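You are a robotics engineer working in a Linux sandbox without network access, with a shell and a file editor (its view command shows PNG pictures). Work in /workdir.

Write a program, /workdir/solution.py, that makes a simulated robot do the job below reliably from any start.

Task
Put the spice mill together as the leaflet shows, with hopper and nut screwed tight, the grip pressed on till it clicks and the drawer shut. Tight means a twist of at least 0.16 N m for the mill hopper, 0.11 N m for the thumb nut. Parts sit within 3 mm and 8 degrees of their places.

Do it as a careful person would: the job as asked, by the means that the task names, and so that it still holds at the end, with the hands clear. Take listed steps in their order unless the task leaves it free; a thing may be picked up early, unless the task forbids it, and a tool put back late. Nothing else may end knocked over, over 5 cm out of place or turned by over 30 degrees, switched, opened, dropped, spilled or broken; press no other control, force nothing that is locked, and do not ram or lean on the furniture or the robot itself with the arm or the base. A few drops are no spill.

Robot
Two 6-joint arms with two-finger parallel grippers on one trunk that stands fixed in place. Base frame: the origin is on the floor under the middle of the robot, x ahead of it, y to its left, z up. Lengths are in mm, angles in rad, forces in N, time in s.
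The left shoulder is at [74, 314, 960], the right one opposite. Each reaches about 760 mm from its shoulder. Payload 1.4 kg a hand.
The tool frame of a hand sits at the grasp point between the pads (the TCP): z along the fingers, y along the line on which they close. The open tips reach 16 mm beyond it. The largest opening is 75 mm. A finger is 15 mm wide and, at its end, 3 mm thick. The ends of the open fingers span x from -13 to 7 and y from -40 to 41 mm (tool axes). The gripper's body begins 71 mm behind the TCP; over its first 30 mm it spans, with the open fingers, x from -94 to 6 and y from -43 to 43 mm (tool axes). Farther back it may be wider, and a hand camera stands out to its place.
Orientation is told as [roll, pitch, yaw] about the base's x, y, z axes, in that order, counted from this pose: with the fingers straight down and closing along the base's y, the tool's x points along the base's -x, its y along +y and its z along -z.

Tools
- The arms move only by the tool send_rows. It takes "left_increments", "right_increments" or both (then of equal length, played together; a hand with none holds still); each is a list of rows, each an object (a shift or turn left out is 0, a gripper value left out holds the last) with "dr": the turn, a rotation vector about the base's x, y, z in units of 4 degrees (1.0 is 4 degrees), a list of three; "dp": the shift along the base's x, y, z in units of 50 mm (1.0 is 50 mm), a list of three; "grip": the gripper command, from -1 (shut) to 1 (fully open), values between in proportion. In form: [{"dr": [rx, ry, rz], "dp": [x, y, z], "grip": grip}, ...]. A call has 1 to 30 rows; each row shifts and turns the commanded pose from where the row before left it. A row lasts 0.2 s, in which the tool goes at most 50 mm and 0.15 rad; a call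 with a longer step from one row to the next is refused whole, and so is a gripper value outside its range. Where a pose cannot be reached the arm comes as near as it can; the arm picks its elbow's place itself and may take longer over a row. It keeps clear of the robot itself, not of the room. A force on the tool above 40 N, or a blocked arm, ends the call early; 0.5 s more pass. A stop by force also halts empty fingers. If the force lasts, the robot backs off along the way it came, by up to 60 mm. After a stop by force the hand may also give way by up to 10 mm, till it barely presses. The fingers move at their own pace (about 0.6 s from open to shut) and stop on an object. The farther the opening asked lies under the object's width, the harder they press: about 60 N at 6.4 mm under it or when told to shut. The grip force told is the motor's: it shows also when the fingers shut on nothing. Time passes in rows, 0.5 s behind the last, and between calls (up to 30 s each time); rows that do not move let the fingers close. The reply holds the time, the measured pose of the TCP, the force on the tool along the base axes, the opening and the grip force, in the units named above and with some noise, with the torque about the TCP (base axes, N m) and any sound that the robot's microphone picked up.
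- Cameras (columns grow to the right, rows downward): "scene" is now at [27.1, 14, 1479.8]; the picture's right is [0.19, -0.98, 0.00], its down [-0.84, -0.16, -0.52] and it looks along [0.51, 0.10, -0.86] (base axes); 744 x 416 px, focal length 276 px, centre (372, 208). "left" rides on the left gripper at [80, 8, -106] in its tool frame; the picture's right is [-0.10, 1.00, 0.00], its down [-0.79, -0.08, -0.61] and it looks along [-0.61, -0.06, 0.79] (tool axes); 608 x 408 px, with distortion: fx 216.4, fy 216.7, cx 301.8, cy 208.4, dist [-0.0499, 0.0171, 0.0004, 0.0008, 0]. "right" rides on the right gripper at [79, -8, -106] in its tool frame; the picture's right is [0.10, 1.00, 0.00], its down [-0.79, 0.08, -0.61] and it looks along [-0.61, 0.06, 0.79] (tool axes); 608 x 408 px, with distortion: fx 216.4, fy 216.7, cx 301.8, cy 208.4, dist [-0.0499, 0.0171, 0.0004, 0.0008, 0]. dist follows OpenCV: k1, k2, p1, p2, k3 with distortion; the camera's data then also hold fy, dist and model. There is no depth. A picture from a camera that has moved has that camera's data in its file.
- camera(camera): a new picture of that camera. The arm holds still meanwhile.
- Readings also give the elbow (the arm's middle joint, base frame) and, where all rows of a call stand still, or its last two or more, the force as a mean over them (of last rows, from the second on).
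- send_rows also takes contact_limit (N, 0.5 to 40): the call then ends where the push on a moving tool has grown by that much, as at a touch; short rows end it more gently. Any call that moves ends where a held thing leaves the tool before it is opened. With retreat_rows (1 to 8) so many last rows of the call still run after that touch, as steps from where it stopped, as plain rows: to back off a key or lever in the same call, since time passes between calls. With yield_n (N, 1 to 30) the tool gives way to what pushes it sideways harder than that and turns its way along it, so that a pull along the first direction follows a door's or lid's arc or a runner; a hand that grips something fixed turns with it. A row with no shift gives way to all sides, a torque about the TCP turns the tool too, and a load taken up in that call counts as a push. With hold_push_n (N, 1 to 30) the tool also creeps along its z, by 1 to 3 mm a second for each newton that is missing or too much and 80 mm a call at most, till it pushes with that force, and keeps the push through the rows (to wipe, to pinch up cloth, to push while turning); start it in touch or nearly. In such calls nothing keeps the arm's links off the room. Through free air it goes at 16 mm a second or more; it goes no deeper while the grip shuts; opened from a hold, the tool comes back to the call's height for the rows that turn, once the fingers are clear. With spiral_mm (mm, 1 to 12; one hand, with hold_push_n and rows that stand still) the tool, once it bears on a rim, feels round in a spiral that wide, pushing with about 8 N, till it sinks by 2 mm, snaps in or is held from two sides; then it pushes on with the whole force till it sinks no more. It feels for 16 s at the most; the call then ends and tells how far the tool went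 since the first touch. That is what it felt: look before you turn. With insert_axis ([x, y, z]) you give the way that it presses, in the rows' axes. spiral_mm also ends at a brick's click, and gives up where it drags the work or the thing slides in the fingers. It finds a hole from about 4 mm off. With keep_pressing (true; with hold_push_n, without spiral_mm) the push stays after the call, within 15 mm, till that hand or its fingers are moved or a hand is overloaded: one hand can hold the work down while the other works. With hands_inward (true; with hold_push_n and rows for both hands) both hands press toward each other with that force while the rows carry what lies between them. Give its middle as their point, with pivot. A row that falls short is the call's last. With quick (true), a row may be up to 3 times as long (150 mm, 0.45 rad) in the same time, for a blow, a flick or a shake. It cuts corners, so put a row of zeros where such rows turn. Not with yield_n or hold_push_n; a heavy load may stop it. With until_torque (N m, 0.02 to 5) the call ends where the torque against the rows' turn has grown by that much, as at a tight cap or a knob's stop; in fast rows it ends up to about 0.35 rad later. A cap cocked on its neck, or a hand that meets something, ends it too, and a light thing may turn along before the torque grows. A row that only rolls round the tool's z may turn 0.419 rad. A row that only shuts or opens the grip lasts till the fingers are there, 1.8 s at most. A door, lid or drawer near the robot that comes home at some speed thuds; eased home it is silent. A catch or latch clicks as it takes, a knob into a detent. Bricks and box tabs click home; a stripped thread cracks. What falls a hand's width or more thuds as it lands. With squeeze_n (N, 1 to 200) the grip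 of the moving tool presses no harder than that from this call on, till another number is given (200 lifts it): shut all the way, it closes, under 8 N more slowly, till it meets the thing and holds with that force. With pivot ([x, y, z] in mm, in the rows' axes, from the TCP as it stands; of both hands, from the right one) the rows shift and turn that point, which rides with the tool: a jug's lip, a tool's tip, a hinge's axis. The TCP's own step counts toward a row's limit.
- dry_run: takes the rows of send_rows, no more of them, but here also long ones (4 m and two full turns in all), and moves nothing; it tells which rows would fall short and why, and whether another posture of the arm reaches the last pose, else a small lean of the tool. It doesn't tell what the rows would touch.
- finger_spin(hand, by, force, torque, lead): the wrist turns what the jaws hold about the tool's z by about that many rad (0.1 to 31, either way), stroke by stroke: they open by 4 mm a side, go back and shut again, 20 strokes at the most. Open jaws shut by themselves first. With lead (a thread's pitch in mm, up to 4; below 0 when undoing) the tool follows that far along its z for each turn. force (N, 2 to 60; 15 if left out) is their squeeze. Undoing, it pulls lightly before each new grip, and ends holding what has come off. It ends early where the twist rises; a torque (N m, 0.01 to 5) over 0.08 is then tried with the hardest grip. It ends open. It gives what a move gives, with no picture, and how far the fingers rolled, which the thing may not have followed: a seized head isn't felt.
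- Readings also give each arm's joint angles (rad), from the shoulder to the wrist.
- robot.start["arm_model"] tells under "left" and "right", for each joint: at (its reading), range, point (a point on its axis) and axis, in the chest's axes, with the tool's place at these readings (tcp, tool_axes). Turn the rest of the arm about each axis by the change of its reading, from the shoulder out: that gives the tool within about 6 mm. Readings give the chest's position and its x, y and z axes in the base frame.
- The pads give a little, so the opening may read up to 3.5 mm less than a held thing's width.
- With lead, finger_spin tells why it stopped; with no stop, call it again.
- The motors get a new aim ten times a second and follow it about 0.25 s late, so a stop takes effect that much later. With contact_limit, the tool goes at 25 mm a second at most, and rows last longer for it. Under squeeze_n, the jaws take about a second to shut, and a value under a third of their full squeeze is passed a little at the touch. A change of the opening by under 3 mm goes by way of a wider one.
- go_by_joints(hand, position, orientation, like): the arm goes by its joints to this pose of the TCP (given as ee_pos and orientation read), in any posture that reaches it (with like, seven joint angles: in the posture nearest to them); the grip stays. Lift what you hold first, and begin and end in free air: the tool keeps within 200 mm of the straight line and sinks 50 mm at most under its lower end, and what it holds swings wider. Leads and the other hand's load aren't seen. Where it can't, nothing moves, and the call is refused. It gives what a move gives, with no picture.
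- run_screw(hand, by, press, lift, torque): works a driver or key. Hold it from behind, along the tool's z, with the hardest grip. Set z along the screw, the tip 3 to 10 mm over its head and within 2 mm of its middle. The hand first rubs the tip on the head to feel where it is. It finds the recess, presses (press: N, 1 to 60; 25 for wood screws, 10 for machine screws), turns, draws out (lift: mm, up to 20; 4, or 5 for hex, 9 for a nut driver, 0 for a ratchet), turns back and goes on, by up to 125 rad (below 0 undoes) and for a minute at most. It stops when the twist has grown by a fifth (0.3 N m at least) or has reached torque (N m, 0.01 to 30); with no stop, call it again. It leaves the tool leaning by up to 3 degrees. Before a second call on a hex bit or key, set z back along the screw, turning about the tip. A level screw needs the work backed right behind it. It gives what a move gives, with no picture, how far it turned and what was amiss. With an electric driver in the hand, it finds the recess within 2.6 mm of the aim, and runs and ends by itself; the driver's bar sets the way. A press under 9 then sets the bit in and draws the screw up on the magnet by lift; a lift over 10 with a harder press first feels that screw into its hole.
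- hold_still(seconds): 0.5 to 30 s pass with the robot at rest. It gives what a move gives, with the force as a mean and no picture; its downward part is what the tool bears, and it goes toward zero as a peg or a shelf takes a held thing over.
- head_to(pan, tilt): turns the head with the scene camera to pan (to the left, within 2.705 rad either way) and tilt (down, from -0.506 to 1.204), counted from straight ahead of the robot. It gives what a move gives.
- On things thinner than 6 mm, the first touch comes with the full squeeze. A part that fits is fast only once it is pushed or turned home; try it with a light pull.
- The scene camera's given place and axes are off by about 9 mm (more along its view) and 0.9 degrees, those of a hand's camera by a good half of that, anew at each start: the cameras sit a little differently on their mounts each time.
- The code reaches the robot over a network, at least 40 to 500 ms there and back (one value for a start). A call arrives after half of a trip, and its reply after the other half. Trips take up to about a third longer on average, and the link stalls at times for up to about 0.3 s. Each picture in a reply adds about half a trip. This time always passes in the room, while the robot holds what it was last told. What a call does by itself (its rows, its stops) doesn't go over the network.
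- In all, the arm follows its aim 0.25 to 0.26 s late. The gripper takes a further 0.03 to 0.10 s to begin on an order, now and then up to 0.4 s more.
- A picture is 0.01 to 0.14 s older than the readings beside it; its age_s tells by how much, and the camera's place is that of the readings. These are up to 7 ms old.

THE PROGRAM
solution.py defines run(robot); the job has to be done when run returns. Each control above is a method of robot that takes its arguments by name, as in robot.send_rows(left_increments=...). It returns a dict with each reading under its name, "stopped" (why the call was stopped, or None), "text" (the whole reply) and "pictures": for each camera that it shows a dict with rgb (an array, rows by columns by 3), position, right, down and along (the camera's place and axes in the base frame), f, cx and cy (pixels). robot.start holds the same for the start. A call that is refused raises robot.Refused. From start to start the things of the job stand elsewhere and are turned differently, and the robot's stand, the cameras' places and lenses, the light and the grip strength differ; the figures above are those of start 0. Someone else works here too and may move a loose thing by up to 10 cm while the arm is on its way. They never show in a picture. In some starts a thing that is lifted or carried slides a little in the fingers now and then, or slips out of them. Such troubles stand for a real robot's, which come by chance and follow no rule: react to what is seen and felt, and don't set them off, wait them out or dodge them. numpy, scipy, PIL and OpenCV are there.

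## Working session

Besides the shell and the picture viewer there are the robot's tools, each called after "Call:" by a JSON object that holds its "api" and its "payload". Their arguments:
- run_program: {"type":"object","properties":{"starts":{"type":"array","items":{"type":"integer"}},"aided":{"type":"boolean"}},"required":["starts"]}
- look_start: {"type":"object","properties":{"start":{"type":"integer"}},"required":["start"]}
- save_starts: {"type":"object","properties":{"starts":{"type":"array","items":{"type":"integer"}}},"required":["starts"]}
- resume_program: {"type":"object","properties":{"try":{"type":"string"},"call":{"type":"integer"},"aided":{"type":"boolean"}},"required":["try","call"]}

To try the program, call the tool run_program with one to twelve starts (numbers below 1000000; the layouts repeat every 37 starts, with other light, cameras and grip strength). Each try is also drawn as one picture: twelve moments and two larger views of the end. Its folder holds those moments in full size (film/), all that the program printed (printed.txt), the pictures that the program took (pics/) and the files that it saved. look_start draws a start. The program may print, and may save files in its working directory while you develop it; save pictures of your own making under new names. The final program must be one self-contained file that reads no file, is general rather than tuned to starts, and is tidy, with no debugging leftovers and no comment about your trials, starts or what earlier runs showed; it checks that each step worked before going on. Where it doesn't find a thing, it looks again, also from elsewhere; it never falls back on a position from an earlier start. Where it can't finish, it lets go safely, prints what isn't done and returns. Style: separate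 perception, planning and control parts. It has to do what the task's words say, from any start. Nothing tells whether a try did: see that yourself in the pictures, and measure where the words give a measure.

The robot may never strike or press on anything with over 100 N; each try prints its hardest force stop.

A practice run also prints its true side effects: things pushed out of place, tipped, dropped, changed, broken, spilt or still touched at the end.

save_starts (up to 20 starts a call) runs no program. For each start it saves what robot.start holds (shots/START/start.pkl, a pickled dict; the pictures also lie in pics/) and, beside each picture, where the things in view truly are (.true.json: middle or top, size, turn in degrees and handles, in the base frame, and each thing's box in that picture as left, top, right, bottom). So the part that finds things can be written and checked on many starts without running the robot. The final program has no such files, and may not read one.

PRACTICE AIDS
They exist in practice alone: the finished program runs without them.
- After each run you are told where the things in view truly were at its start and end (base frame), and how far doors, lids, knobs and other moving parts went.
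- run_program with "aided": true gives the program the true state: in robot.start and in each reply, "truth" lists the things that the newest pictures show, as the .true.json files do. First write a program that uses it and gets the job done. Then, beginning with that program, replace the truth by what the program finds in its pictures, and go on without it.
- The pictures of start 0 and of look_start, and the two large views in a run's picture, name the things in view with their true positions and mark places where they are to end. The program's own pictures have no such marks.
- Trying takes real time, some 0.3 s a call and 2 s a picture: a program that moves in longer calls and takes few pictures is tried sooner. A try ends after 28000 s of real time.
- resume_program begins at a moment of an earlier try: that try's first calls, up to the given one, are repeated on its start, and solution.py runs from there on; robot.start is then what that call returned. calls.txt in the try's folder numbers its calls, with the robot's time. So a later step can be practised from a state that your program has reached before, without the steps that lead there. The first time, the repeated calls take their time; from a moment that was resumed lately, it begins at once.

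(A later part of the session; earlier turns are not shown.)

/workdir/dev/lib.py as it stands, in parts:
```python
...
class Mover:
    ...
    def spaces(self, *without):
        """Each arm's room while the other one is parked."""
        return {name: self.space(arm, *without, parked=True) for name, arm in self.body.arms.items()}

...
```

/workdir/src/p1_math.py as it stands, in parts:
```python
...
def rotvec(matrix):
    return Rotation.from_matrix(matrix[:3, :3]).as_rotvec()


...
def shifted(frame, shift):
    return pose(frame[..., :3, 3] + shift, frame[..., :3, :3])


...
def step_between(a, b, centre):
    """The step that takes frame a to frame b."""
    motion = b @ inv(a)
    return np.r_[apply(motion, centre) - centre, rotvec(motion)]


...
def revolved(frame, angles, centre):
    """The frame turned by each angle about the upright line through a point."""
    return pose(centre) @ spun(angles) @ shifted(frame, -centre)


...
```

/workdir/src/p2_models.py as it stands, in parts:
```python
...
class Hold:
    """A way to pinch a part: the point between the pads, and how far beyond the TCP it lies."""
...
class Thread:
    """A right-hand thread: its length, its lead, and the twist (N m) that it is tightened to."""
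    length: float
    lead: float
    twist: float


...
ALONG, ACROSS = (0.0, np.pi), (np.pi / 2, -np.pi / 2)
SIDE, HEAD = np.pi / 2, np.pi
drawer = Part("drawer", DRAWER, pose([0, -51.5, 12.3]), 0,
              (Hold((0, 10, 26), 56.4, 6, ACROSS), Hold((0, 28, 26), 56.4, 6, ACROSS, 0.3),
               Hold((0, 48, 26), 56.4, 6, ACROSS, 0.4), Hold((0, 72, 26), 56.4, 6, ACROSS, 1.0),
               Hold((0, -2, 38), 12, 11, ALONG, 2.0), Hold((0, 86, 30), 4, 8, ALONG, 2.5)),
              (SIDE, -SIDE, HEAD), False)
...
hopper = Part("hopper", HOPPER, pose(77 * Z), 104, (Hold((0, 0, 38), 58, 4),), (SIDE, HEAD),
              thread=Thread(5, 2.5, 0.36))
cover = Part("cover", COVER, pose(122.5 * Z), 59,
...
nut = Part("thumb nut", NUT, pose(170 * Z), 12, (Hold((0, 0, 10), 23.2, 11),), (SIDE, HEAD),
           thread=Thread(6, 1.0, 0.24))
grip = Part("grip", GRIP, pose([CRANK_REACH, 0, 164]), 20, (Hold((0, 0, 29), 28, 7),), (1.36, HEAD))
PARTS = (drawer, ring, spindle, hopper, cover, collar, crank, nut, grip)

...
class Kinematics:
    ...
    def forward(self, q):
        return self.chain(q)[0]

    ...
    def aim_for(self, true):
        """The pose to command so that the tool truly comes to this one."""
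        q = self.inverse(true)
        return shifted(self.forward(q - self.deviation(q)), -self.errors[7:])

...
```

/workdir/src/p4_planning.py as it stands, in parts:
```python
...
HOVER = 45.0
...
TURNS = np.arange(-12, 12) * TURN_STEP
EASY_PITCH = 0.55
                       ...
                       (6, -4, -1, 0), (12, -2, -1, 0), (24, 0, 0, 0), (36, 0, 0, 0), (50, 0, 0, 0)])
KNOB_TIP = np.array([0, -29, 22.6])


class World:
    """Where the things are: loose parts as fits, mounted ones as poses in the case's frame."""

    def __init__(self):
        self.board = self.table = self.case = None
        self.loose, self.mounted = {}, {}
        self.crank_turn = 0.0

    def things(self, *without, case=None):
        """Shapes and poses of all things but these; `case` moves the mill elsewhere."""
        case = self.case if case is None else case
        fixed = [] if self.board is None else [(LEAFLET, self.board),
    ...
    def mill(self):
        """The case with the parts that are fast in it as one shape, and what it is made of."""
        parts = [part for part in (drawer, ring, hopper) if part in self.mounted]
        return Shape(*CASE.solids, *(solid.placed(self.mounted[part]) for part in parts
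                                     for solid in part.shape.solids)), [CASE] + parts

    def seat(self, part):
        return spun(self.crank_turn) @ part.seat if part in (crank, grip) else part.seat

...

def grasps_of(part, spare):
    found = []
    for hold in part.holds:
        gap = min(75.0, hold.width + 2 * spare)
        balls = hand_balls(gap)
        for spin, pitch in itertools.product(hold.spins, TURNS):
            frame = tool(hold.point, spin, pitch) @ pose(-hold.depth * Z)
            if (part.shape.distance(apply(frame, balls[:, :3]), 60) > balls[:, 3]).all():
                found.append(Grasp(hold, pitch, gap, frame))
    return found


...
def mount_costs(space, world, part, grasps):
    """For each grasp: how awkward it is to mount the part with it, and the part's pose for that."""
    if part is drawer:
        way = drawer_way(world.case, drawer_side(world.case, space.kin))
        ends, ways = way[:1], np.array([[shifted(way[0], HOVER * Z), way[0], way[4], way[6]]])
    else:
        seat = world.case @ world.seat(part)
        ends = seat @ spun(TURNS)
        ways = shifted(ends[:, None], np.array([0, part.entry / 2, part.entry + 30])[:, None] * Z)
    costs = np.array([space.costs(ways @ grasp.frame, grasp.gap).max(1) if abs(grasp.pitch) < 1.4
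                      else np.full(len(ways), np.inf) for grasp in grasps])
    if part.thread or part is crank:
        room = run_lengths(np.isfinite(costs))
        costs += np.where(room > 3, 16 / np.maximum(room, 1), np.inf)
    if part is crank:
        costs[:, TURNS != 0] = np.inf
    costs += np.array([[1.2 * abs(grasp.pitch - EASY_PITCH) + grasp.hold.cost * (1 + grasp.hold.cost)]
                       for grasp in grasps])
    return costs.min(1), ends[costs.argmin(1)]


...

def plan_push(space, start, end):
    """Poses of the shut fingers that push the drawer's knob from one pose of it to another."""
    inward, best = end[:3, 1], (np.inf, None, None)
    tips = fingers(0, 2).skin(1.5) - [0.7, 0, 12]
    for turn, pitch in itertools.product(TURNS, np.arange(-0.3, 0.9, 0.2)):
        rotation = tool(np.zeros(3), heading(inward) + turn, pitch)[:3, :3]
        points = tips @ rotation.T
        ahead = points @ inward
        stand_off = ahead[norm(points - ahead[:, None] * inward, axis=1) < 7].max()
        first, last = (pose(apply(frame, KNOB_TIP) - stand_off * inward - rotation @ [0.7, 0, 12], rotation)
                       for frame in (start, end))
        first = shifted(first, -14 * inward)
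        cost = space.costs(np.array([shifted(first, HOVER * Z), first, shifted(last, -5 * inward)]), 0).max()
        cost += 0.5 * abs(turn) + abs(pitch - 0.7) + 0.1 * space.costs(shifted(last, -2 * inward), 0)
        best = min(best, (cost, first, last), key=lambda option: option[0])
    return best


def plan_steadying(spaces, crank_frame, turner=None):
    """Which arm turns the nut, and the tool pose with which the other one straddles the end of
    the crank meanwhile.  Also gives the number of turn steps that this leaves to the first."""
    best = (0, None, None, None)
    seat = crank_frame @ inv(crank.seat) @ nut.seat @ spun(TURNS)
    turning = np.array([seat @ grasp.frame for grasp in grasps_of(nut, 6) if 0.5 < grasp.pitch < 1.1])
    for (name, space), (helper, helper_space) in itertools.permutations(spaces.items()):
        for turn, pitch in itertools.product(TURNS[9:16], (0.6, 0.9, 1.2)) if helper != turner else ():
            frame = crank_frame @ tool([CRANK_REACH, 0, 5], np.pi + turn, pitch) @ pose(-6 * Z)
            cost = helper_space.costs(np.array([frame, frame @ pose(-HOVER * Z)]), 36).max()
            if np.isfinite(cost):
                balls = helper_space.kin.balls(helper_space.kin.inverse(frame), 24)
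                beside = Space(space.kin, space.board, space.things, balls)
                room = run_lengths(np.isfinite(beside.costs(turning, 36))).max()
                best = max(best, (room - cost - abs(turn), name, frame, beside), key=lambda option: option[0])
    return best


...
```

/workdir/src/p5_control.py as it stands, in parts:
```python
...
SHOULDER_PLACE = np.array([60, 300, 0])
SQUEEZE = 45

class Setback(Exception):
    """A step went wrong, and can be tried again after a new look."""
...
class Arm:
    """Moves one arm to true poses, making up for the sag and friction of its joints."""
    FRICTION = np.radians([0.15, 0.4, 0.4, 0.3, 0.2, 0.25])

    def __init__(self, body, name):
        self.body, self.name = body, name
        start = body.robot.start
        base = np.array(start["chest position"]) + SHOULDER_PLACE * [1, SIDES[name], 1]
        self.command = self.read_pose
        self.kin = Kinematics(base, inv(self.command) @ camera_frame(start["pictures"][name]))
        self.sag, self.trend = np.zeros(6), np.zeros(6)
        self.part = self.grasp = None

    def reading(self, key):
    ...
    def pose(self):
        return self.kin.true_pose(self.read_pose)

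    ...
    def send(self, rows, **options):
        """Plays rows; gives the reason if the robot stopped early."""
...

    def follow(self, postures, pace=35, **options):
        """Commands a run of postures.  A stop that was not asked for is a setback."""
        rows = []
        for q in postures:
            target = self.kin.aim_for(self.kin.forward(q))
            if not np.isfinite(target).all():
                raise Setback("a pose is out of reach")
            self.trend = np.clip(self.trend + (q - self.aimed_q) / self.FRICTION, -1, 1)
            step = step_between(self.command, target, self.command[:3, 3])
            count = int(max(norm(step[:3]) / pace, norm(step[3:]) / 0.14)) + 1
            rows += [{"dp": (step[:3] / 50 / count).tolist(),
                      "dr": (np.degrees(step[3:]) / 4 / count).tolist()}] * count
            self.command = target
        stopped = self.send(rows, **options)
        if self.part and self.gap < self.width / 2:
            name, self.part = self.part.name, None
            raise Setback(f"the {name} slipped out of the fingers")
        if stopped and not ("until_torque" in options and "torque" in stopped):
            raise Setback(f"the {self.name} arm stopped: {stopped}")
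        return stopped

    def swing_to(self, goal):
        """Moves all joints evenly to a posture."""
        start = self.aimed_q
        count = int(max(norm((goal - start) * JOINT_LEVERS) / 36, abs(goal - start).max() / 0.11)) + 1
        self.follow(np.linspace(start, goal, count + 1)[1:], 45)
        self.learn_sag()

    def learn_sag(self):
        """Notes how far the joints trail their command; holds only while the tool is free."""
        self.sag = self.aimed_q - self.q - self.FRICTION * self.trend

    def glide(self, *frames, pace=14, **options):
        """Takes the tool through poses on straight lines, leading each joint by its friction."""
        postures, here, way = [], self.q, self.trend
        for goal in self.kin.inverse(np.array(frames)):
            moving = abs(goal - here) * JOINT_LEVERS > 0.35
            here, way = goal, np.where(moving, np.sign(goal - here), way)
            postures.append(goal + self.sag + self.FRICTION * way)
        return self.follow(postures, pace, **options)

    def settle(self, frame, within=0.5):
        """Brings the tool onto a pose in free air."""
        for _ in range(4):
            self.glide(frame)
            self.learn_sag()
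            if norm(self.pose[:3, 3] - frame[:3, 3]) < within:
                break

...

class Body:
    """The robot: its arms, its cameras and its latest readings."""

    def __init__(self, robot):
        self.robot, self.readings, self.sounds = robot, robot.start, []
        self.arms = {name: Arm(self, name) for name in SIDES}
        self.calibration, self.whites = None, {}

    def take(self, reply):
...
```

```bash
cd /workdir; for r in 022 023 024; do echo == $r; cut -c1-190 runs/${r}_start13/printed.txt | tail -48; done
```

```text
== 022
resumed 0.22360679774996625
True False [419.16  19.11 844.22]
True False [446.34  19.23 839.49]
True False [417.61   6.37 831.43]
True False [450.5    4.64 819.63]
== 023
resumed 0.22360679774996625
True False [405.66  87.92 853.04]
True False [401.64  72.29 856.62]
True True [410.91  58.77 885.01]
True True [415.27  48.98 880.47]
== 024
resumed 0.14142135623734164
  #0 spice drawer [355.0, 32.0, 786.0] yaw -90.0 tilt 0 [764.0, 809.0] 
(-13, 4, -1, 0.17) [-10.04   4.61   0.33] [-0.09 -0.87  9.48] [1.7, 1.8, 0.2]
(-1, 4, -1, 0.17) [-2.55  2.76 -0.7 ] [-0.21  0.05  9.65] [-0.9, -0.7, -1.5]
(1, -7, -1, 0.17) [ 1.25 -1.74 -0.69] [ 0.37 -0.15 10.2 ] [0.2, 1.6, -1.0]
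  #1 spice drawer [364.0, 20.0, 786.0] yaw -80.0 tilt 0 [764.0, 808.0] 
(4, -6, -1, 0.08) [ 2.91 -0.7  -0.64] [1.03 0.38 5.31] [-0.2, -0.9, -0.5]
(6, -5, -1, 0) [ 5.31 -0.48 -0.47] [1.31 0.5  0.79] [-0.6, -1.0, -0.3]
(12, -3, -1, 0) [ 9.56 -1.38 -1.2 ] [0.42 0.45 0.37] [-1.9, -1.0, 0.0]
  #2 spice drawer [372.0, 31.0, 787.0] yaw -89.0 tilt 1 [764.0, 810.0] 
(25, 0, 0, 0) [23.58 -1.12 -1.3 ] [-0.03  0.34 -0.  ] [0.4, -2.3, 0.0]
(50, 0, 0, 0) [48.99 -1.4  -0.72] [-0.08  0.09  0.08] [-1.1, 0.4, -1.5]
  #3 spice drawer [411.0, 31.0, 787.0] yaw -90.0 tilt 0 [765.0, 809.0] 
  #4 spice drawer [411.0, 31.0, 786.0] yaw -90.0 tilt 0 [764.0, 808.0] 
push t 56.1 [336.2  27.4 794.7] lag [3.2 3.6 3. ] F [-0.1, -0.6, -0.7] M [-0.01, 0.01, -0.03] gap 0.0 38.7  
push t 57.3 [344.   29.  797.5] lag [1.4 1.9 0.1] F [-1.1, -0.8, 0.6] M [-0.01, 0.0, -0.04] gap 0.0 39.1  
push t 58.5 [349.2  28.5 797.3] lag [2.1 2.4 0.2] F [-0.7, -0.1, -0.4] M [-0.01, 0.03, -0.05] gap 0.0 38.9  
  #5 spice drawer [424.0, 31.0, 786.0] yaw -89.0 tilt 0 [764.0, 808.0] 
push t 60.5 [354.6  28.2 796.7] lag [2.7 2.7 0.8] F [-1.8, -0.6, 1.6] M [-0.01, 0.0, -0.02] gap 0.0 39.5  
push t 61.7 [361.2  27.9 795.7] lag [2.  3.  1.7] F [-1.9, -1.5, 1.4] M [-0.03, -0.02, -0.04] gap 0.0 39.7  
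push t 62.9 [367.   28.3 796.5] lag [2.2 2.6 0.8] F [-0.3, -0.3, 0.8] M [-0.02, 0.02, 0.0] gap 0.0 39.1  
  #6 spice drawer [442.0, 31.0, 786.0] yaw -89.0 tilt 0 [764.0, 808.0] 
push t 64.8 [373.   28.7 796.3] lag [2.2 2.1 1. ] F [-0.8, -1.5, 0.6] M [-0.01, 0.0, -0.06] gap 0.0 39.5  
push t 66.0 [377.4  29.4 795.8] lag [3.7 1.4 1.4] F [-1.5, -1.4, -0.9] M [0.03, 0.01, -0.04] gap 0.0 39.4  
push t 67.2 [377.9  28.9 791.2] lag [9.2 1.9 6. ] F [-2.2, -1.0, 0.3] M [0.03, -0.01, -0.03] gap 0.0 39.1  
  #7 spice drawer [452.0, 31.0, 786.0] yaw -90.0 tilt 0 [764.0, 808.0] 
push t 69.4 [378.4  29.1 790.1] lag [14.7  1.8  7. ] F [-3.0, -0.4, 0.8] M [-0.02, 0.02, 0.0] gap 0.0 39.8  
push t 70.6 [379.4  28.8 787.5] lag [19.6  2.1  9.6] F [-5.6, -0.9, 1.7] M [-0.03, -0.04, -0.04] gap 0.0 39.3  
push t 71.8 [380.   28.6 787.2] lag [25.   2.3  9.9] F [-6.7, -1.9, 0.0] M [0.03, -0.1, -0.04] gap 0.0 39.6  
  #8 spice drawer [453.0, 31.0, 788.0] yaw -90.0 tilt 3 [763.0, 812.0] 
  #9 spice drawer [452.0, 31.0, 786.0] yaw -90.0 tilt 0 [764.0, 808.0] 
```

```bash
cd /workdir; grep -l -i "nut" runs/01*/solution.py; for r in 018 019; do echo == $r; cut -c1-170 runs/${r}_start13/printed.txt | head -150; done
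```

```text
runs/016_start13/solution.py
runs/017_start13/solution.py
runs/018_start13/solution.py
runs/019_start13/solution.py
== 018
resumed 1.9467922333931649
0 cmd -84.6 hand -84.5 nut 81.0 [925.0, 947.0] crank -114.0 5 [902.0, 937.0] M [0.03, 0.01, 0.02] [474.26  35.16 946.18] 22.7 hold [447.5 -34.5 914.5] [-0.3, 1.1, 0.5] 
1 cmd -84.6 hand -84.8 nut -19.0 [925.0, 947.0] crank -114.0 5 [902.0, 937.0] M [-0.07, -0.05, 0.02] [474.06  33.82 946.98] 22.3 hold [447.5 -34.5 914.5] [-0.6, -0.7, 0.1
2 cmd -84.6 hand -84.4 nut -119.0 [925.0, 946.0] crank -115.0 5 [902.0, 937.0] M [0.06, -0.03, 0.05] [475.67  35.53 945.93] 22.0 hold [447.5 -34.5 914.5] [-0.6, -1.0, -0.
3 cmd -84.6 hand -84.3 nut 140.0 [924.0, 946.0] crank -114.0 5 [902.0, 938.0] M [0.09, 0.05, 0.06] [474.74  35.57 944.75] 22.3 hold [447.5 -34.5 914.5] [-0.5, 0.4, 0.4] 
4 cmd -84.6 hand -84.8 nut 39.0 [924.0, 946.0] crank -114.0 5 [902.0, 937.0] M [0.04, 0.02, 0.04] [474.82  36.19 944.67] 22.7 hold [447.4 -34.4 914.5] [-0.6, 0.5, 0.1] 
5 cmd -84.6 hand -84.6 nut -61.0 [924.0, 945.0] crank -115.0 5 [902.0, 937.0] M [0.04, -0.02, 0.03] [474.92  35.37 944.08] 22.7 hold [447.4 -34.4 914.5] [0.2, -0.4, -0.6]
6 cmd -84.6 hand -84.6 nut -162.0 [924.0, 945.0] crank -115.0 5 [901.0, 937.0] M [0.03, -0.01, 0.05] [475.15  34.52 944.08] 22.3 hold [447.4 -34.4 914.5] [0.4, 0.2, 0.5] 
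7 cmd -84.6 hand -84.5 nut 98.0 [923.0, 945.0] crank -114.0 5 [901.0, 938.0] M [0.06, 0.08, 0.02] [474.68  34.16 943.32] 22.0 hold [447.4 -34.4 914.5] [-0.3, -0.8, 0.0] 
8 cmd -84.6 hand -84.4 nut -4.0 [923.0, 945.0] crank -114.0 5 [902.0, 938.0] M [0.05, 0.01, 0.04] [474.59  36.01 942.68] 22.3 hold [447.4 -34.4 914.5] [-0.7, 0.4, 0.4] 
9 cmd -84.6 hand -84.2 nut -106.0 [923.0, 945.0] crank -114.0 4 [903.0, 937.0] M [0.09, 0.03, 0.07] [474.48  34.88 941.81] 22.7 hold [447.4 -34.4 914.5] [-0.1, 0.1, -0.1]
10 cmd -84.6 hand -84.0 nut 153.0 [922.0, 944.0] crank -115.0 3 [904.0, 937.0] M [0.03, 0.01, 0.02] [475.21  35.89 942.82] 22.7 hold [447.4 -34.4 914.5] [0.1, 0.5, 0.7] 
11 cmd -84.6 hand -84.4 nut 51.0 [922.0, 944.0] crank -114.0 2 [905.0, 937.0] M [0.09, -0.06, 0.01] [474.87  35.39 940.25] 22.7 hold [447.4 -34.4 914.5] [-0.4, -0.1, 0.4]
12 cmd -84.6 hand -84.3 nut -49.0 [922.0, 944.0] crank -115.0 1 [906.0, 937.0] M [0.06, 0.03, -0.01] [475.66  34.36 941.51] 22.0 hold [447.5 -34.4 914.5] [0.0, 0.1, 0.1] 
STOP t 763.8 [471.7  32.5 941.5] lag [ 0.3  5.1 -0.3] F [0.0, -0.4, 0.2] M [0.0, 0.02, 0.02] gap 22.0 37.3 stopped in row 11 (left hand): the torque grew by the amount as
13 cmd -39.6 hand -39.6 nut -108.0 [922.0, 943.0] crank -115.0 1 [906.0, 936.0] M [0.0, 0.02, 0.02] [471.74  32.49 941.54] 22.0 hold [446.3 -34.1 914.4] [0.4, -0.2, -0.7]
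time: 763.8
left_ee_pos: [470.0, 38.4, 941.3]
left_orientation: [-0.07, -0.543, -0.633]
left_ft_force: [0.0, -0.4, 0.2]
left_torque: [0.0, 0.02, 0.02]
left_finger_gap: 22.0
left_grip_force: 37.3
left_joint angles: [0.534, 0.515, 0.0, 1.375, 0.716, 1.45, -0.086]
left_elbow: [189.1, 224.0, 1190.0]
rig
== 019
resumed 0.6557438524302256
1 cmd -43.0 hand -42.6 nut -111.0 crank -118.0 1 M [0.08, 0.11, 0.09] [472.52  33.37 941.21] 22.0 hold [445.4 -33.6 914.3] [-0.1, 1.1, -0.8] 
2 cmd -46.4 hand -45.7 nut -114.0 crank -118.0 2 M [-0.04, 0.11, 0.12] [471.98  32.84 941.28] 22.0 hold [445.  -33.4 914.1] [-1.0, -0.1, 0.2] 
3 cmd -49.9 hand -49.1 nut -117.0 crank -119.0 2 M [-0.04, 0.13, 0.11] [472.38  32.78 941.45] 22.0 hold [444.7 -33.2 913.9] [-1.8, 0.0, -0.6] 
4 cmd -53.3 hand -52.6 nut -121.0 crank -119.0 2 M [-0.06, 0.15, 0.14] [472.58  33.24 941.11] 22.0 hold [444.4 -33.1 913.8] [-0.3, 0.1, -0.2] 
5 cmd -56.7 hand -56.1 nut -124.0 crank -120.0 2 M [0.0, 0.07, 0.15] [473.53  34.26 940.96] 22.0 hold [444.1 -32.6 913.7] [-1.2, -0.3, -0.4] 
6 cmd -60.2 hand -59.5 nut -128.0 crank -120.0 2 M [-0.01, 0.11, 0.2] [473.62  34.2  941.42] 22.0 hold [443.7 -32.5 913.6] [-2.0, 0.7, 0.1] 
7 cmd -63.6 hand -62.9 nut -131.0 crank -122.0 2 M [-0.01, 0.22, 0.12] [473.14  32.7  941.46] 22.0 hold [442.7 -31.7 913.7] [-2.2, 0.6, -0.1] 
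8 cmd -67.1 hand -66.0 nut -134.0 crank -122.0 2 M [0.02, 0.19, 0.19] [474.23  34.25 941.21] 22.0 hold [442.4 -31.7 913.5] [-1.5, 0.2, -0.2] 
9 cmd -70.5 hand -69.8 nut -138.0 crank -121.0 2 M [-0.06, 0.15, 0.16] [473.19  33.6  940.51] 22.0 hold [442.  -31.5 913.5] [-1.8, 0.5, 0.1] 
10 cmd -73.9 hand -72.9 nut -141.0 crank -122.0 2 M [-0.05, 0.15, 0.12] [474.34  33.78 940.95] 22.0 hold [441.8 -31.5 913.3] [-1.4, -0.1, 0.9] 
11 cmd -77.4 hand -76.8 nut -145.0 crank -122.0 2 M [-0.02, 0.14, 0.12] [474.22  34.02 941.11] 22.0 hold [441.5 -31.3 913.1] [-1.6, -0.9, -0.4] 
12 cmd -80.8 hand -80.3 nut -148.0 crank -122.0 2 M [-0.05, 0.16, 0.07] [474.32  33.21 940.99] 22.0 hold [441.2 -31.2 913. ] [-2.3, -0.2, -0.2] 
13 cmd -84.2 hand -83.2 nut -151.0 crank -124.0 2 M [0.0, 0.13, 0.15] [474.92  34.25 940.62] 22.0 hold [439.9 -30.2 912.9] [-2.2, 0.2, -0.4] 
14 cmd -87.7 hand -86.4 nut -154.0 crank -127.0 2 M [0.02, 0.15, 0.23] [475.31  34.46 940.47] 22.0 hold [437.4 -27.5 913.1] [-2.9, 1.5, -0.4] 
14 cmd -82.0 hand -82.5 nut -151.0 crank -123.0 1 M [0.04, 0.05, -0.01] [474.59  33.97 940.59] 22.0 hold [440.2 -30.5 912.7] [0.3, -0.9, 0.1] 
0 cmd -0.0 hand -0.6 nut -150.0 crank -122.0 2 M [-0.02, -0.01, -0.01] [254.07 451.2  999.24] 40.0 hold [441.  -31.3 912.6] [0.0, -0.4, 0.8] 
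0 cmd -0.0 hand 0.2 nut -150.0 crank -122.0 2 M [0.02, -0.03, 0.01] [ 377.8  -246.23  947.65] 45.4 hold [ 380.  -245.1  949.4] [2.0, 0.3, 0.0] 
  #17 mill crank [455.0, -1.0, 921.0] yaw -122.0 tilt 2 [906.0, 937.0] 
  #18 crank grip [405.0, -273.0, 771.0] yaw -76.0 tilt 0 [752.0, 791.0] 
  settle 0 [0.63 0.61 3.  ] [ 0.24  0.8  -0.63  0.75 -0.68  0.06] [ 0.24  0.8  -0.63  0.75 -0.68  0.06]
  settle 1 [-2.39  0.2  -2.66] [-0.06 -0.24 -0.51  0.54  0.01  0.05] [ 0.18  0.56 -1.14  1.29 -0.67  0.05]
  settle 2 [ 1.45 -0.8   2.17] [ 0.18  0.23  0.44 -0.64 -0.07 -0.05] [ 0.07 -0.05 -0.7   0.65 -0.74 -0.05]
  settle 3 [-2.2  -0.39 -1.27] [ 0.06  0.17 -0.88  0.96 -0.08 -0.13] [ 0.13  0.45 -0.6   0.75 -0.75 -0.13]
  settled [-1.89 -0.29 -1.07]
gripped t 822.8 [ 401.6 -273.6  786. ] lag [ 0.5 -0.7 -1. ] F [-0.2, -0.1, 1.4] M [-0.01, 0.0, -0.02] gap 26.3 51.5  
  #19 crank grip [399.0, -271.0, 892.0] yaw -75.0 tilt 1 [872.0, 912.0] 
  #20 crank grip [437.0, -30.0, 959.0] yaw -45.0 tilt 1 [939.0, 978.0] 
dn t 831.4 [437.1 -30.1 970.3] lag [ 2.1 -0.4 -1.2] F [1.2, 0.4, -0.1] M [0.02, 0.01, 0.03] gap 26.3 51.2  
dn t 832.6 [436.6 -29.7 967. ] lag [ 2.6 -0.8 -2.9] F [1.9, 0.4, 3.0] M [-0.05, 0.11, 0.03] gap 26.3 51.1  
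dn t 833.8 [437.1 -29.7 966. ] lag [ 2.1 -0.8 -6.9] F [-1.0, -1.5, 3.3] M [-0.02, 0.09, 0.02] gap 26.3 50.9  
  #21 crank grip [437.0, -30.0, 952.0] yaw -45.0 tilt 1 [932.0, 971.0] 
  #22 mill crank [455.0, -1.0, 921.0] yaw -122.0 tilt 2 [906.0, 937.0] 
dn t 836.4 [437.1 -30.6 964.7] lag [  2.1  -0.  -10.6] F [1.6, 2.0, 2.5] M [-0.04, 0.07, -0.01] gap 26.3 51.2  
dn t 837.6 [437.1 -30.6 952.4] lag [ 2.  -0.  -3.3] F [1.7, 0.9, 2.0] M [-0.04, 0.07, 0.0] gap 26.3 50.8  
dn t 838.8 [437.6 -30.1 950.9] lag [ 1.5 -0.5 -6.8] F [0.2, -1.2, 4.9] M [0.0, 0.09, 0.02] gap 26.3 51.0  {'heard': 'snap'}
  #23 crank grip [438.0, -30.0, 936.0] yaw -45.0 tilt 1 [916.0, 956.0] 
  #24 mill crank [456.0, 0.0, 921.0] yaw -121.0 tilt 1 [906.0, 936.0] 
dn t 841.6 [437.2 -30.5 950.4] lag [  1.8  -0.2 -11.3] F [-0.5, -1.5, 7.6] M [0.03, 0.13, 0.04] gap 26.3 51.2  
dn t 842.9 [437.4 -31.1 949.8] lag [  1.6   0.4 -15.7] F [-1.1, -2.2, 8.1] M [0.03, 0.17, 0.05] gap 26.3 50.9  
dn t 844.3 [437. -31. 950.] lag [  2.    0.3 -20.9] F [0.1, -0.6, 8.9] M [0.01, 0.33, 0.05] gap 26.3 50.5  
  #25 crank grip [437.0, -31.0, 936.0] yaw -44.0 tilt 1 [916.0, 956.0] 
  #26 mill crank [455.0, -1.0, 921.0] yaw -120.0 tilt 2 [905.0, 937.0] 
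dn t 847.0 [437.4 -31.3 949.4] lag [  1.6   0.6 -25.3] F [-2.5, -3.7, 11.4] M [0.03, 0.23, 0.07] gap 26.3 50.7  
dn t 848.3 [437.9 -31.5 949.1] lag [  1.1   0.8 -30. ] F [-1.5, -3.7, 12.7] M [-0.02, 0.24, 0.04] gap 26.3 51.4  
dn t 849.5 [438.4 -31.7 948.5] lag [  0.5   1.  -34.4] F [-2.6, -4.2, 13.0] M [0.0, 0.29, 0.05] gap 26.3 51.5  
  #27 crank grip [439.0, -32.0, 936.0] yaw -44.0 tilt 1 [916.0, 955.0] 
  #28 mill crank [457.0, -1.0, 921.0] yaw -119.0 tilt 2 [905.0, 937.0] 
dn t 852.2 [440.6 -31.9 948.5] lag [ -1.7   1.2 -39.4] F [-2.8, -5.7, 15.1] M [0.05, 0.27, 0.05] gap 26.3 50.9  
dn t 853.4 [443.2 -32.1 948.6] lag [ -4.3   1.3 -44.5] F [-3.4, -6.7, 16.2] M [0.02, 0.25, 0.07] gap 26.3 51.4  
```

```bash
cd /workdir; grep -E "mill in scene|still|cal " runs/026*/log.txt | head -48 | cut -c3-110 | paste - - ; cat runs/026*/printed.txt
```

```text
  14s c5 #1 cal left 0.83	  21s c8 #2 cal left 0.87
  27s c11 #3 cal left 0.84	  35s c14 #4 cal left 0.81
  43s c17 #5 cal left 0.81	  56s c20 #6 cal right 0.82
  62s c23 #7 cal right 0.79	  70s c26 #8 cal right 0.81
  78s c29 #9 cal right 0.82	  84s c32 #10 cal right 0.83
 115s c45 #16 mill in scene 0.79 [-0.29 -0.15 -0.15  0.   -0.   -0.  ]	 115s c45 #16   still drawer 0.86
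 115s c45 #16   still hopper 0.73	 115s c45 #16   still cover 0.77
 115s c45 #16   still crank 0.45	 115s c45 #16   still collar 0.75
 115s c45 #16   still thumb nut 0.61	 115s c45 #16   still grip 0.85
 115s c45 #16   still ring burr 0.73	 345s c148 #28 mill in scene 0.78 [ 0.04 -0.41 -0.13  0.   -0.    0.  ]
 345s c148 #28   still hopper 0.73	 345s c148 #28   still cover 0.77
 345s c148 #28   still crank 0.43	 345s c148 #28   still collar 0.75
 345s c148 #28   still thumb nut 0.61	 345s c148 #28   still grip 0.85
 345s c148 #28   still ring burr 0.74	 386s c171 #32 mill in scene 0.75 [ 1.32 -0.38 -2.07  0.   -0.    0.  ]
 386s c171 #32   still hopper 0.73	 386s c171 #32   still cover 0.77
 386s c171 #32   still crank 0.44	 386s c171 #32   still collar 0.75
 386s c171 #32   still thumb nut 0.60	 386s c171 #32   still grip 0.85
 438s c201 #36 mill in scene 0.75 [ 0.39 -0.43 -0.11  0.    0.    0.  ]	 438s c201 #36   still hopper 0.73
 438s c201 #36   still cover 0.76	 438s c201 #36   still crank 0.42
 438s c201 #36   still collar 0.75	 438s c201 #36   still thumb nut 0.60
 438s c201 #36   still grip 0.85	 778s c422 #46 mill in scene 0.66 [ 1.48  0.23 -1.87  0.   -0.   -0.01]
 778s c422 #46   still cover 0.77	 778s c422 #46   still collar 0.73
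 778s c422 #46   still thumb nut 0.59	 778s c422 #46   still grip 0.85
 778s c422 #46   still hopper 0.00	 832s c445 #56 mill in scene 0.66 [ 1.52  0.26 -1.87  0.   -0.   -0.01]
Trying again: the drawer doesn't shut.
Trying again: the drawer doesn't shut.
Trying again: the mill is not where it was.
Trying again: the hopper doesn't get to the mill.
Trying again: the hopper doesn't get to the mill.
Trying again: the hopper doesn't get to the mill.
Trying again: the hopper doesn't get to the mill.
Trying again: the hopper doesn't get to the mill.
Trying again: the hopper doesn't get to the mill.
Not finished: too many setbacks. Not done: hopper, cover, collar, crank, thumb nut, grip.
```

```bash
cd /workdir; df -h . | tail -1; rm -rf /tmp/src_bak1; cp -r src /tmp/src_bak1; python3 - <<'EOF'
import re
def sub(path,a,b,count=1):
    s=open(path).read()
    assert a in s,(path,a[:60])
    open(path,'w').write(s.replace(a,b,count))
def cut(path,start,end,new):
    s=open(path).read();i=s.index(start);j=s.index(end,i) if end else len(s)
    open(path,'w').write(s[:i]+new+s[j:])
P2,P4,P5='src/p2_models.py','src/p4_planning.py','src/p5_control.py'
sub(P2,'''    """A right-hand thread: its length, its lead, and the twist (N m) that it is tightened to."""
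    length: float
    lead: float
    twist: float
''','''    """A right-hand thread, the twist (N m) that it is tightened to, and in what steps (rad)."""
    length: float
    lead: float
    twist: float
    step: float

    @property
    def angle(self):
        return 2 * np.pi * self.length / self.lead
''')
sub(P2,'pose([0, -51.5, 12.3]), 0,','pose([0, -52, 12.3]), 80,')
sub(P2,'Thread(5, 2.5, 0.36)','Thread(5, 2.5, 0.36, 0.028)')
sub(P2,'Thread(6, 1.0, 0.24)','Thread(6, 1.0, 0.23, 0.07)')
sub(P2,'PARTS = (drawer,','KNOB = tuple(Hold((0, -22, 22.6), 18, 11, tuple(np.add(ACROSS, skew)), 2 * abs(skew))\n             for skew in (0, -0.3, 0.3))\nPARTS = (drawer,')

sub(P4,'KNOB_TIP = np.array([0, -29, 22.6])\n','')
sub(P4,'''    """Where the things are: loose parts as fits, mounted ones as poses in the case's frame."""
''','''    """Where the things are: loose parts as fits, mounted ones as poses in the case's frame.
    `screwed` holds the angle by which each threaded part has been turned on."""
''')
sub(P4,'self.loose, self.mounted = {}, {}','self.loose, self.mounted, self.screwed = {}, {}, {}')
sub(P4,'''        parts = [part for part in (drawer, ring, hopper) if part in self.mounted]
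''','''        parts = [part for part in (drawer, ring, hopper, cover, collar)
                 if part in self.mounted and norm(self.mounted[part][:3, 3] - part.seat[:3, 3]) < 1]
''')
sub(P4,'''def grasps_of(part, spare):
    found = []
    for hold in part.holds:
''','''def grasps_of(part, spare, holds=None):
    found = []
    for hold in holds or part.holds:
''')
sub(P4,'''    if part is crank:
        costs[:, TURNS != 0] = np.inf
''','''    if part is crank:
        costs[:, TURNS != 0] = np.inf
    if part is drawer:
        costs += [[0.8 * np.isinf(space.costs(way[7:] @ grasp.frame, grasp.gap)).sum()] for grasp in grasps]
''')
cut(P4,'def plan_push(','def plan_steadying(','''def plan_shutting(spaces, case, out):
    """The arm and the pinch of the knob that best push the drawer in from this far out, and how
    far out that leaves it."""
    outs = np.linspace(out, 0, 9)
    frames = case @ shifted(drawer.seat, -outs[:, None] * Y)
    frames = np.concatenate([shifted(frames[:1], HOVER * Z), frames])
    best = (np.inf, None, None, None)
    for (arm, space), grasp in itertools.product(spaces.items(), grasps_of(drawer, 8, KNOB)):
        costs = np.maximum.accumulate(space.costs(frames @ grasp.frame, grasp.gap))[3:]
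        costs += 0.7 * abs(grasp.pitch - EASY_PITCH) + grasp.hold.cost + 4 * (outs[2:] > 0) + outs[2:] / 10
        best = min(best, (costs.min(), arm, grasp, outs[2:][costs.argmin()]), key=lambda option: option[0])
    return best[1:]


''')

sub(P5,'SQUEEZE = 45','SQUEEZE = 55')
sub(P5,'np.radians([0.15, 0.4, 0.4, 0.3, 0.2, 0.25])','np.radians([0.12, 0.27, 0.25, 0.22, 0.18, 0.2])')
sub(P5,'''        self.sag, self.trend = np.zeros(6), np.zeros(6)
        self.part = self.grasp = None
''','''        self.sag = self.bare_sag = self.trend = np.zeros(6)
        self.part = self.grasp = self.width = None
''')
cut(P5,'    def follow(self','    def swing_to(','''    def follow(self, postures, pace=35, finish=(), **options):
        """Commands a run of postures.  A stop that was not asked for is a setback."""
        rows = []
        for q in postures:
            target = self.kin.aim_for(self.kin.forward(q))
            if not np.isfinite(target).all():
                self.command = self.sent
                raise Setback("a pose is out of reach")
            self.trend = np.clip(self.trend + (q - self.aimed_q) / self.FRICTION / 1.4, -1, 1)
            step = step_between(self.command, target, self.command[:3, 3])
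            count = int(max(norm(step[:3]) / pace, norm(step[3:]) / 0.145)) + 1
            rows += [{"dp": (step[:3] / 50 / count).tolist(),
                      "dr": (np.degrees(step[3:]) / 4 / count).tolist()}] * count
            self.command = target
        stopped = self.send(rows + list(finish), **options)
        if self.part and self.gap < self.width / 2:
            name, self.part, self.sag = self.part.name, None, self.bare_sag
            raise Setback(f"the {name} slipped out of the fingers")
        if stopped and not ("until_torque" in options and "torque" in stopped):
            raise Setback(f"the {self.name} arm stopped: {stopped}")
        return stopped

''')
sub(P5,'''        rows = []
        for q in postures:
            target = self.kin.aim_for(self.kin.forward(q))
            if not np.isfinite(target).all():
                self.command = self.sent
                raise Setback("a pose is out of reach")
''','''        rows, targets = [], [self.kin.aim_for(self.kin.forward(q)) for q in postures]
        if not np.isfinite(targets).all():
            raise Setback("a pose is out of reach")
        for q, target in zip(postures, targets):
''')
cut(P5,'    def learn_sag(','    def glide(','''    def learn_sag(self, gain=0.5):
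        """Notes how far the joints trail their command; holds only while the tool is free."""
        self.sag = self.sag + gain * (self.aimed_q - self.q - self.FRICTION * self.trend - self.sag)

''')
cut(P5,'    def settle(','class Body:','''    def settle(self, frame, within=1.0):
        """Brings the tool onto a pose in free air; its height counts for less."""
        for _ in range(3):
            self.glide(frame)
            self.learn_sag()
            if norm((self.pose - frame)[:3, 3] * [1, 1, 0.4]) < within:
                break

    @staticmethod
    def grip_row(gap):
        return {"grip": float(np.clip(gap / 37.5 - 1, -1, 1))}

    def open(self, gap):
        if abs(gap - self.gap) > 1.5:
            self.send([self.grip_row(gap)])

    def close_on(self, part, grasp, width):
        """Shuts the fingers on a part, and checks that they meet something of its width."""
        self.send([self.grip_row(0)], squeeze_n=SQUEEZE)
        if not width - 3.5 < self.gap < width + 2.5:
            raise Setback(f"the fingers shut to {self.gap} mm on the {part.name}")
        self.part, self.grasp, self.width, self.bare_sag = part, grasp, width, self.sag

    def release(self, spare=7.0):
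        """Stops pressing on the held part, and opens the fingers this far off it."""
        self.part, self.sag = None, self.bare_sag
        self.follow([self.q + self.sag], finish=[{}, self.grip_row(self.width + 2 * spare)])


class Screwing:
    """Turns the part in a hand clockwise about an upright line, stroke by stroke.  The hand's
    angle counts from the pose `start`, and keeps between `low` and `high`."""
    FAST, SLOW, PRESS, FEEL = 0.14, 0.05, 4.0, 0.12

    def __init__(self, arm, start, centre, low, high, progress):
        self.arm, self.part, self.thread, self.progress = arm, arm.part, arm.part.thread, progress
        self.start, self.centre, self.low, self.high = start, centre, low, high
        self.angle, self.before, self.on_ramp = 0.0, progress.setdefault(arm.part, 0.0), False
        arm.sag = arm.bare_sag

    @property
    def turned(self):
        return self.progress[self.part]

    def poses(self, angles, press, turning=True):
        turned = self.turned + turning * (self.angle - angles)
        sunk = (np.minimum(turned, self.thread.angle) - min(self.before, self.thread.angle)) / self.thread.angle
        return shifted(revolved(self.start, angles, self.centre), -(sunk * self.thread.length + press)[:, None] * Z)

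    def advance(self, angles, press, **options):
        stopped = self.arm.glide(*self.poses(np.array(angles), press), pace=40, **options)
        angle = angles[-1]
        if stopped:
            angle = rotvec(self.arm.pose @ inv(self.start))[2]
        self.progress[self.part] += self.angle - angle
        self.angle = angle
        return stopped

    def stroke(self):
        """Turns as far as the hand can, and feels its way where the twist rises; True once tight."""
        while self.angle > self.low + 0.02:
            if self.on_ramp:
                if self.tighten():
                    return True
                continue
            fast = self.thread.angle - 1.5 - self.turned
            end, pace = (max(self.low, self.angle - fast), self.FAST) if fast > 0.2 else (self.low, self.SLOW)
            angles = np.linspace(self.angle, end, int((self.angle - end) / pace) + 2)[1:]
            self.on_ramp = bool(self.advance(angles, self.PRESS, until_torque=self.FEEL))
            spy.log("  stroke %.2f h %.1f M %.2f %s" % (self.turned / 2 / np.pi, (self.arm.pose - self.start)[2, 3], self.arm.twist, "STOP" * self.on_ramp), 1 if self.on_ramp else 2)  #dev
        return False

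    def tighten(self):
        """Goes on in small steps for as long as the part resists; True once it is tight."""
        twists = []
        while self.on_ramp and self.angle > self.low + 0.02:
            self.advance([self.angle - self.thread.step], 2.0)
            twists.append(self.arm.twist)
            spy.log("  tighten %.2f lag %.1f" % (self.arm.twist, np.degrees(rotvec(self.arm.pose @ inv(revolved(self.start, self.angle, self.centre)))[2])), 2)  #dev
            if twists[-1] > self.thread.twist and (twists[-1] > 1.4 * self.thread.twist or self.holds_twist()):
                spy.log("TIGHT %.2f turns %s" % (self.turned / 2 / np.pi, twists))  #dev
                return True
            self.on_ramp = len(twists) < 3 or np.mean(twists[-3:]) > 0.075
        spy.log("  felt %s" % twists)  #dev
        return False

    def holds_twist(self):
        """A single reading is noisy, so a high one is checked by more of them."""
        twists = []
        for _ in range(2):
            self.arm.send([{}])
            twists.append(self.arm.twist)
        spy.log("  holds %s" % twists, 2)  #dev
        return np.mean(twists) > self.thread.twist - 0.02

    def take_back(self):
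        """Lets go, goes back to the start of a stroke, and takes hold again."""
        arm = self.arm
        arm.release(6.5)
        angles = np.linspace(self.angle, self.high, int((self.high - self.angle) / self.FAST) + 2)[1:]
        frames = self.poses(angles, 0, turning=False)
        arm.glide(*frames, pace=40)
        arm.learn_sag(0.3)
        if norm((arm.pose - frames[-1])[:3, 3]) > 2.5:
            arm.settle(frames[-1], 1.5)
        self.angle = self.high
        arm.close_on(self.part, arm.grasp, arm.width)

    def run(self):
        """Tells whether the part got tight within a few turns more than its thread has."""
        while not self.stroke():
            if self.turned > max(self.before, self.thread.angle) + 5 * np.pi:
                return False
            self.take_back()
        return True


''')
EOF
```

```text
/dev/vda        252G  3.0G   79G   4% /
```

```bash
cd /workdir && ls && wc -l src/*.py && cat build.py && ls dev runs | head -100
```

```text
build.py
dev
k0.py
mont.py
pics
runs
shots
solution.py
src
start0
tab.py
tab2.py
v
   307 src/p1_math.py
   241 src/p2_models.py
   506 src/p3_perception.py
   401 src/p4_planning.py
   282 src/p5_control.py
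   754 src/p6_job.py
  2491 total
import glob,sys,re
def text(final=False,upto=99):
    out=''
    for f in sorted(glob.glob('/workdir/src/p[0-9]_*.py')):
        if int(f.split('/')[-1][1])<=upto: out+=open(f).read()
    if final: out=''.join(l for l in out.splitlines(True) if not l.rstrip().endswith('#dev'))
    return out
if __name__=='__main__':
    open('/workdir/dev/lib.py','w').write(text())
    if len(sys.argv)>1: open('/workdir/solution.py','w').write(text(sys.argv[1]=='final'))
dev:
__pycache__
arm.pkl
cal.pkl
cal_025_start37.pkl
cal_025_start39.pkl
cal_025_start43.pkl
cal_025_start44.pkl
cal_025_start46.pkl
cal_025_start47.pkl
cal_025_start48.pkl
cal_025_start51.pkl
cal_025_start54.pkl
cal_025_start60.pkl
cal_025_start62.pkl
cal_025_start68.pkl
collect.py
data.py
ed.py
ex.py
kin.py
lib.py
log_13.pkl
m_all.py
m_arm.py
m_arm2.py
m_case.py
m_fing.py
m_fr.py
m_fr2.py
mfit.py
o1.txt
o2.txt
pal0.pkl
pal1.pkl
par.sh
rp.py
spy.py
st_hop.pkl
st_hop2.pkl
sv.py
t1.py
t2.py
t_b.py
t_cal.py
t_like.py
t_pal.py
t_plan.py
t_r.py
t_scene.py
t_x.py

runs:
002_start1
004_start0
005_start0
006_start9
007_start31
007_start32
008_start31
009_start13
009_start3
009_start34
009_start9
010_start13
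011_start13
012_start13
013_start13
014_start13
015_start13
016_start13
017_start13
018_start13
019_start13
020_start13
021_start13
022_start13
023_start13
024_start13
025_start37
025_start39
025_start43
025_start44
025_start46
025_start47
025_start48
025_start51
025_start54
025_start60
025_start62
025_start68
026_start13
027_start13
027_start3
027_start31
027_start32
027_start34
027_start9
```

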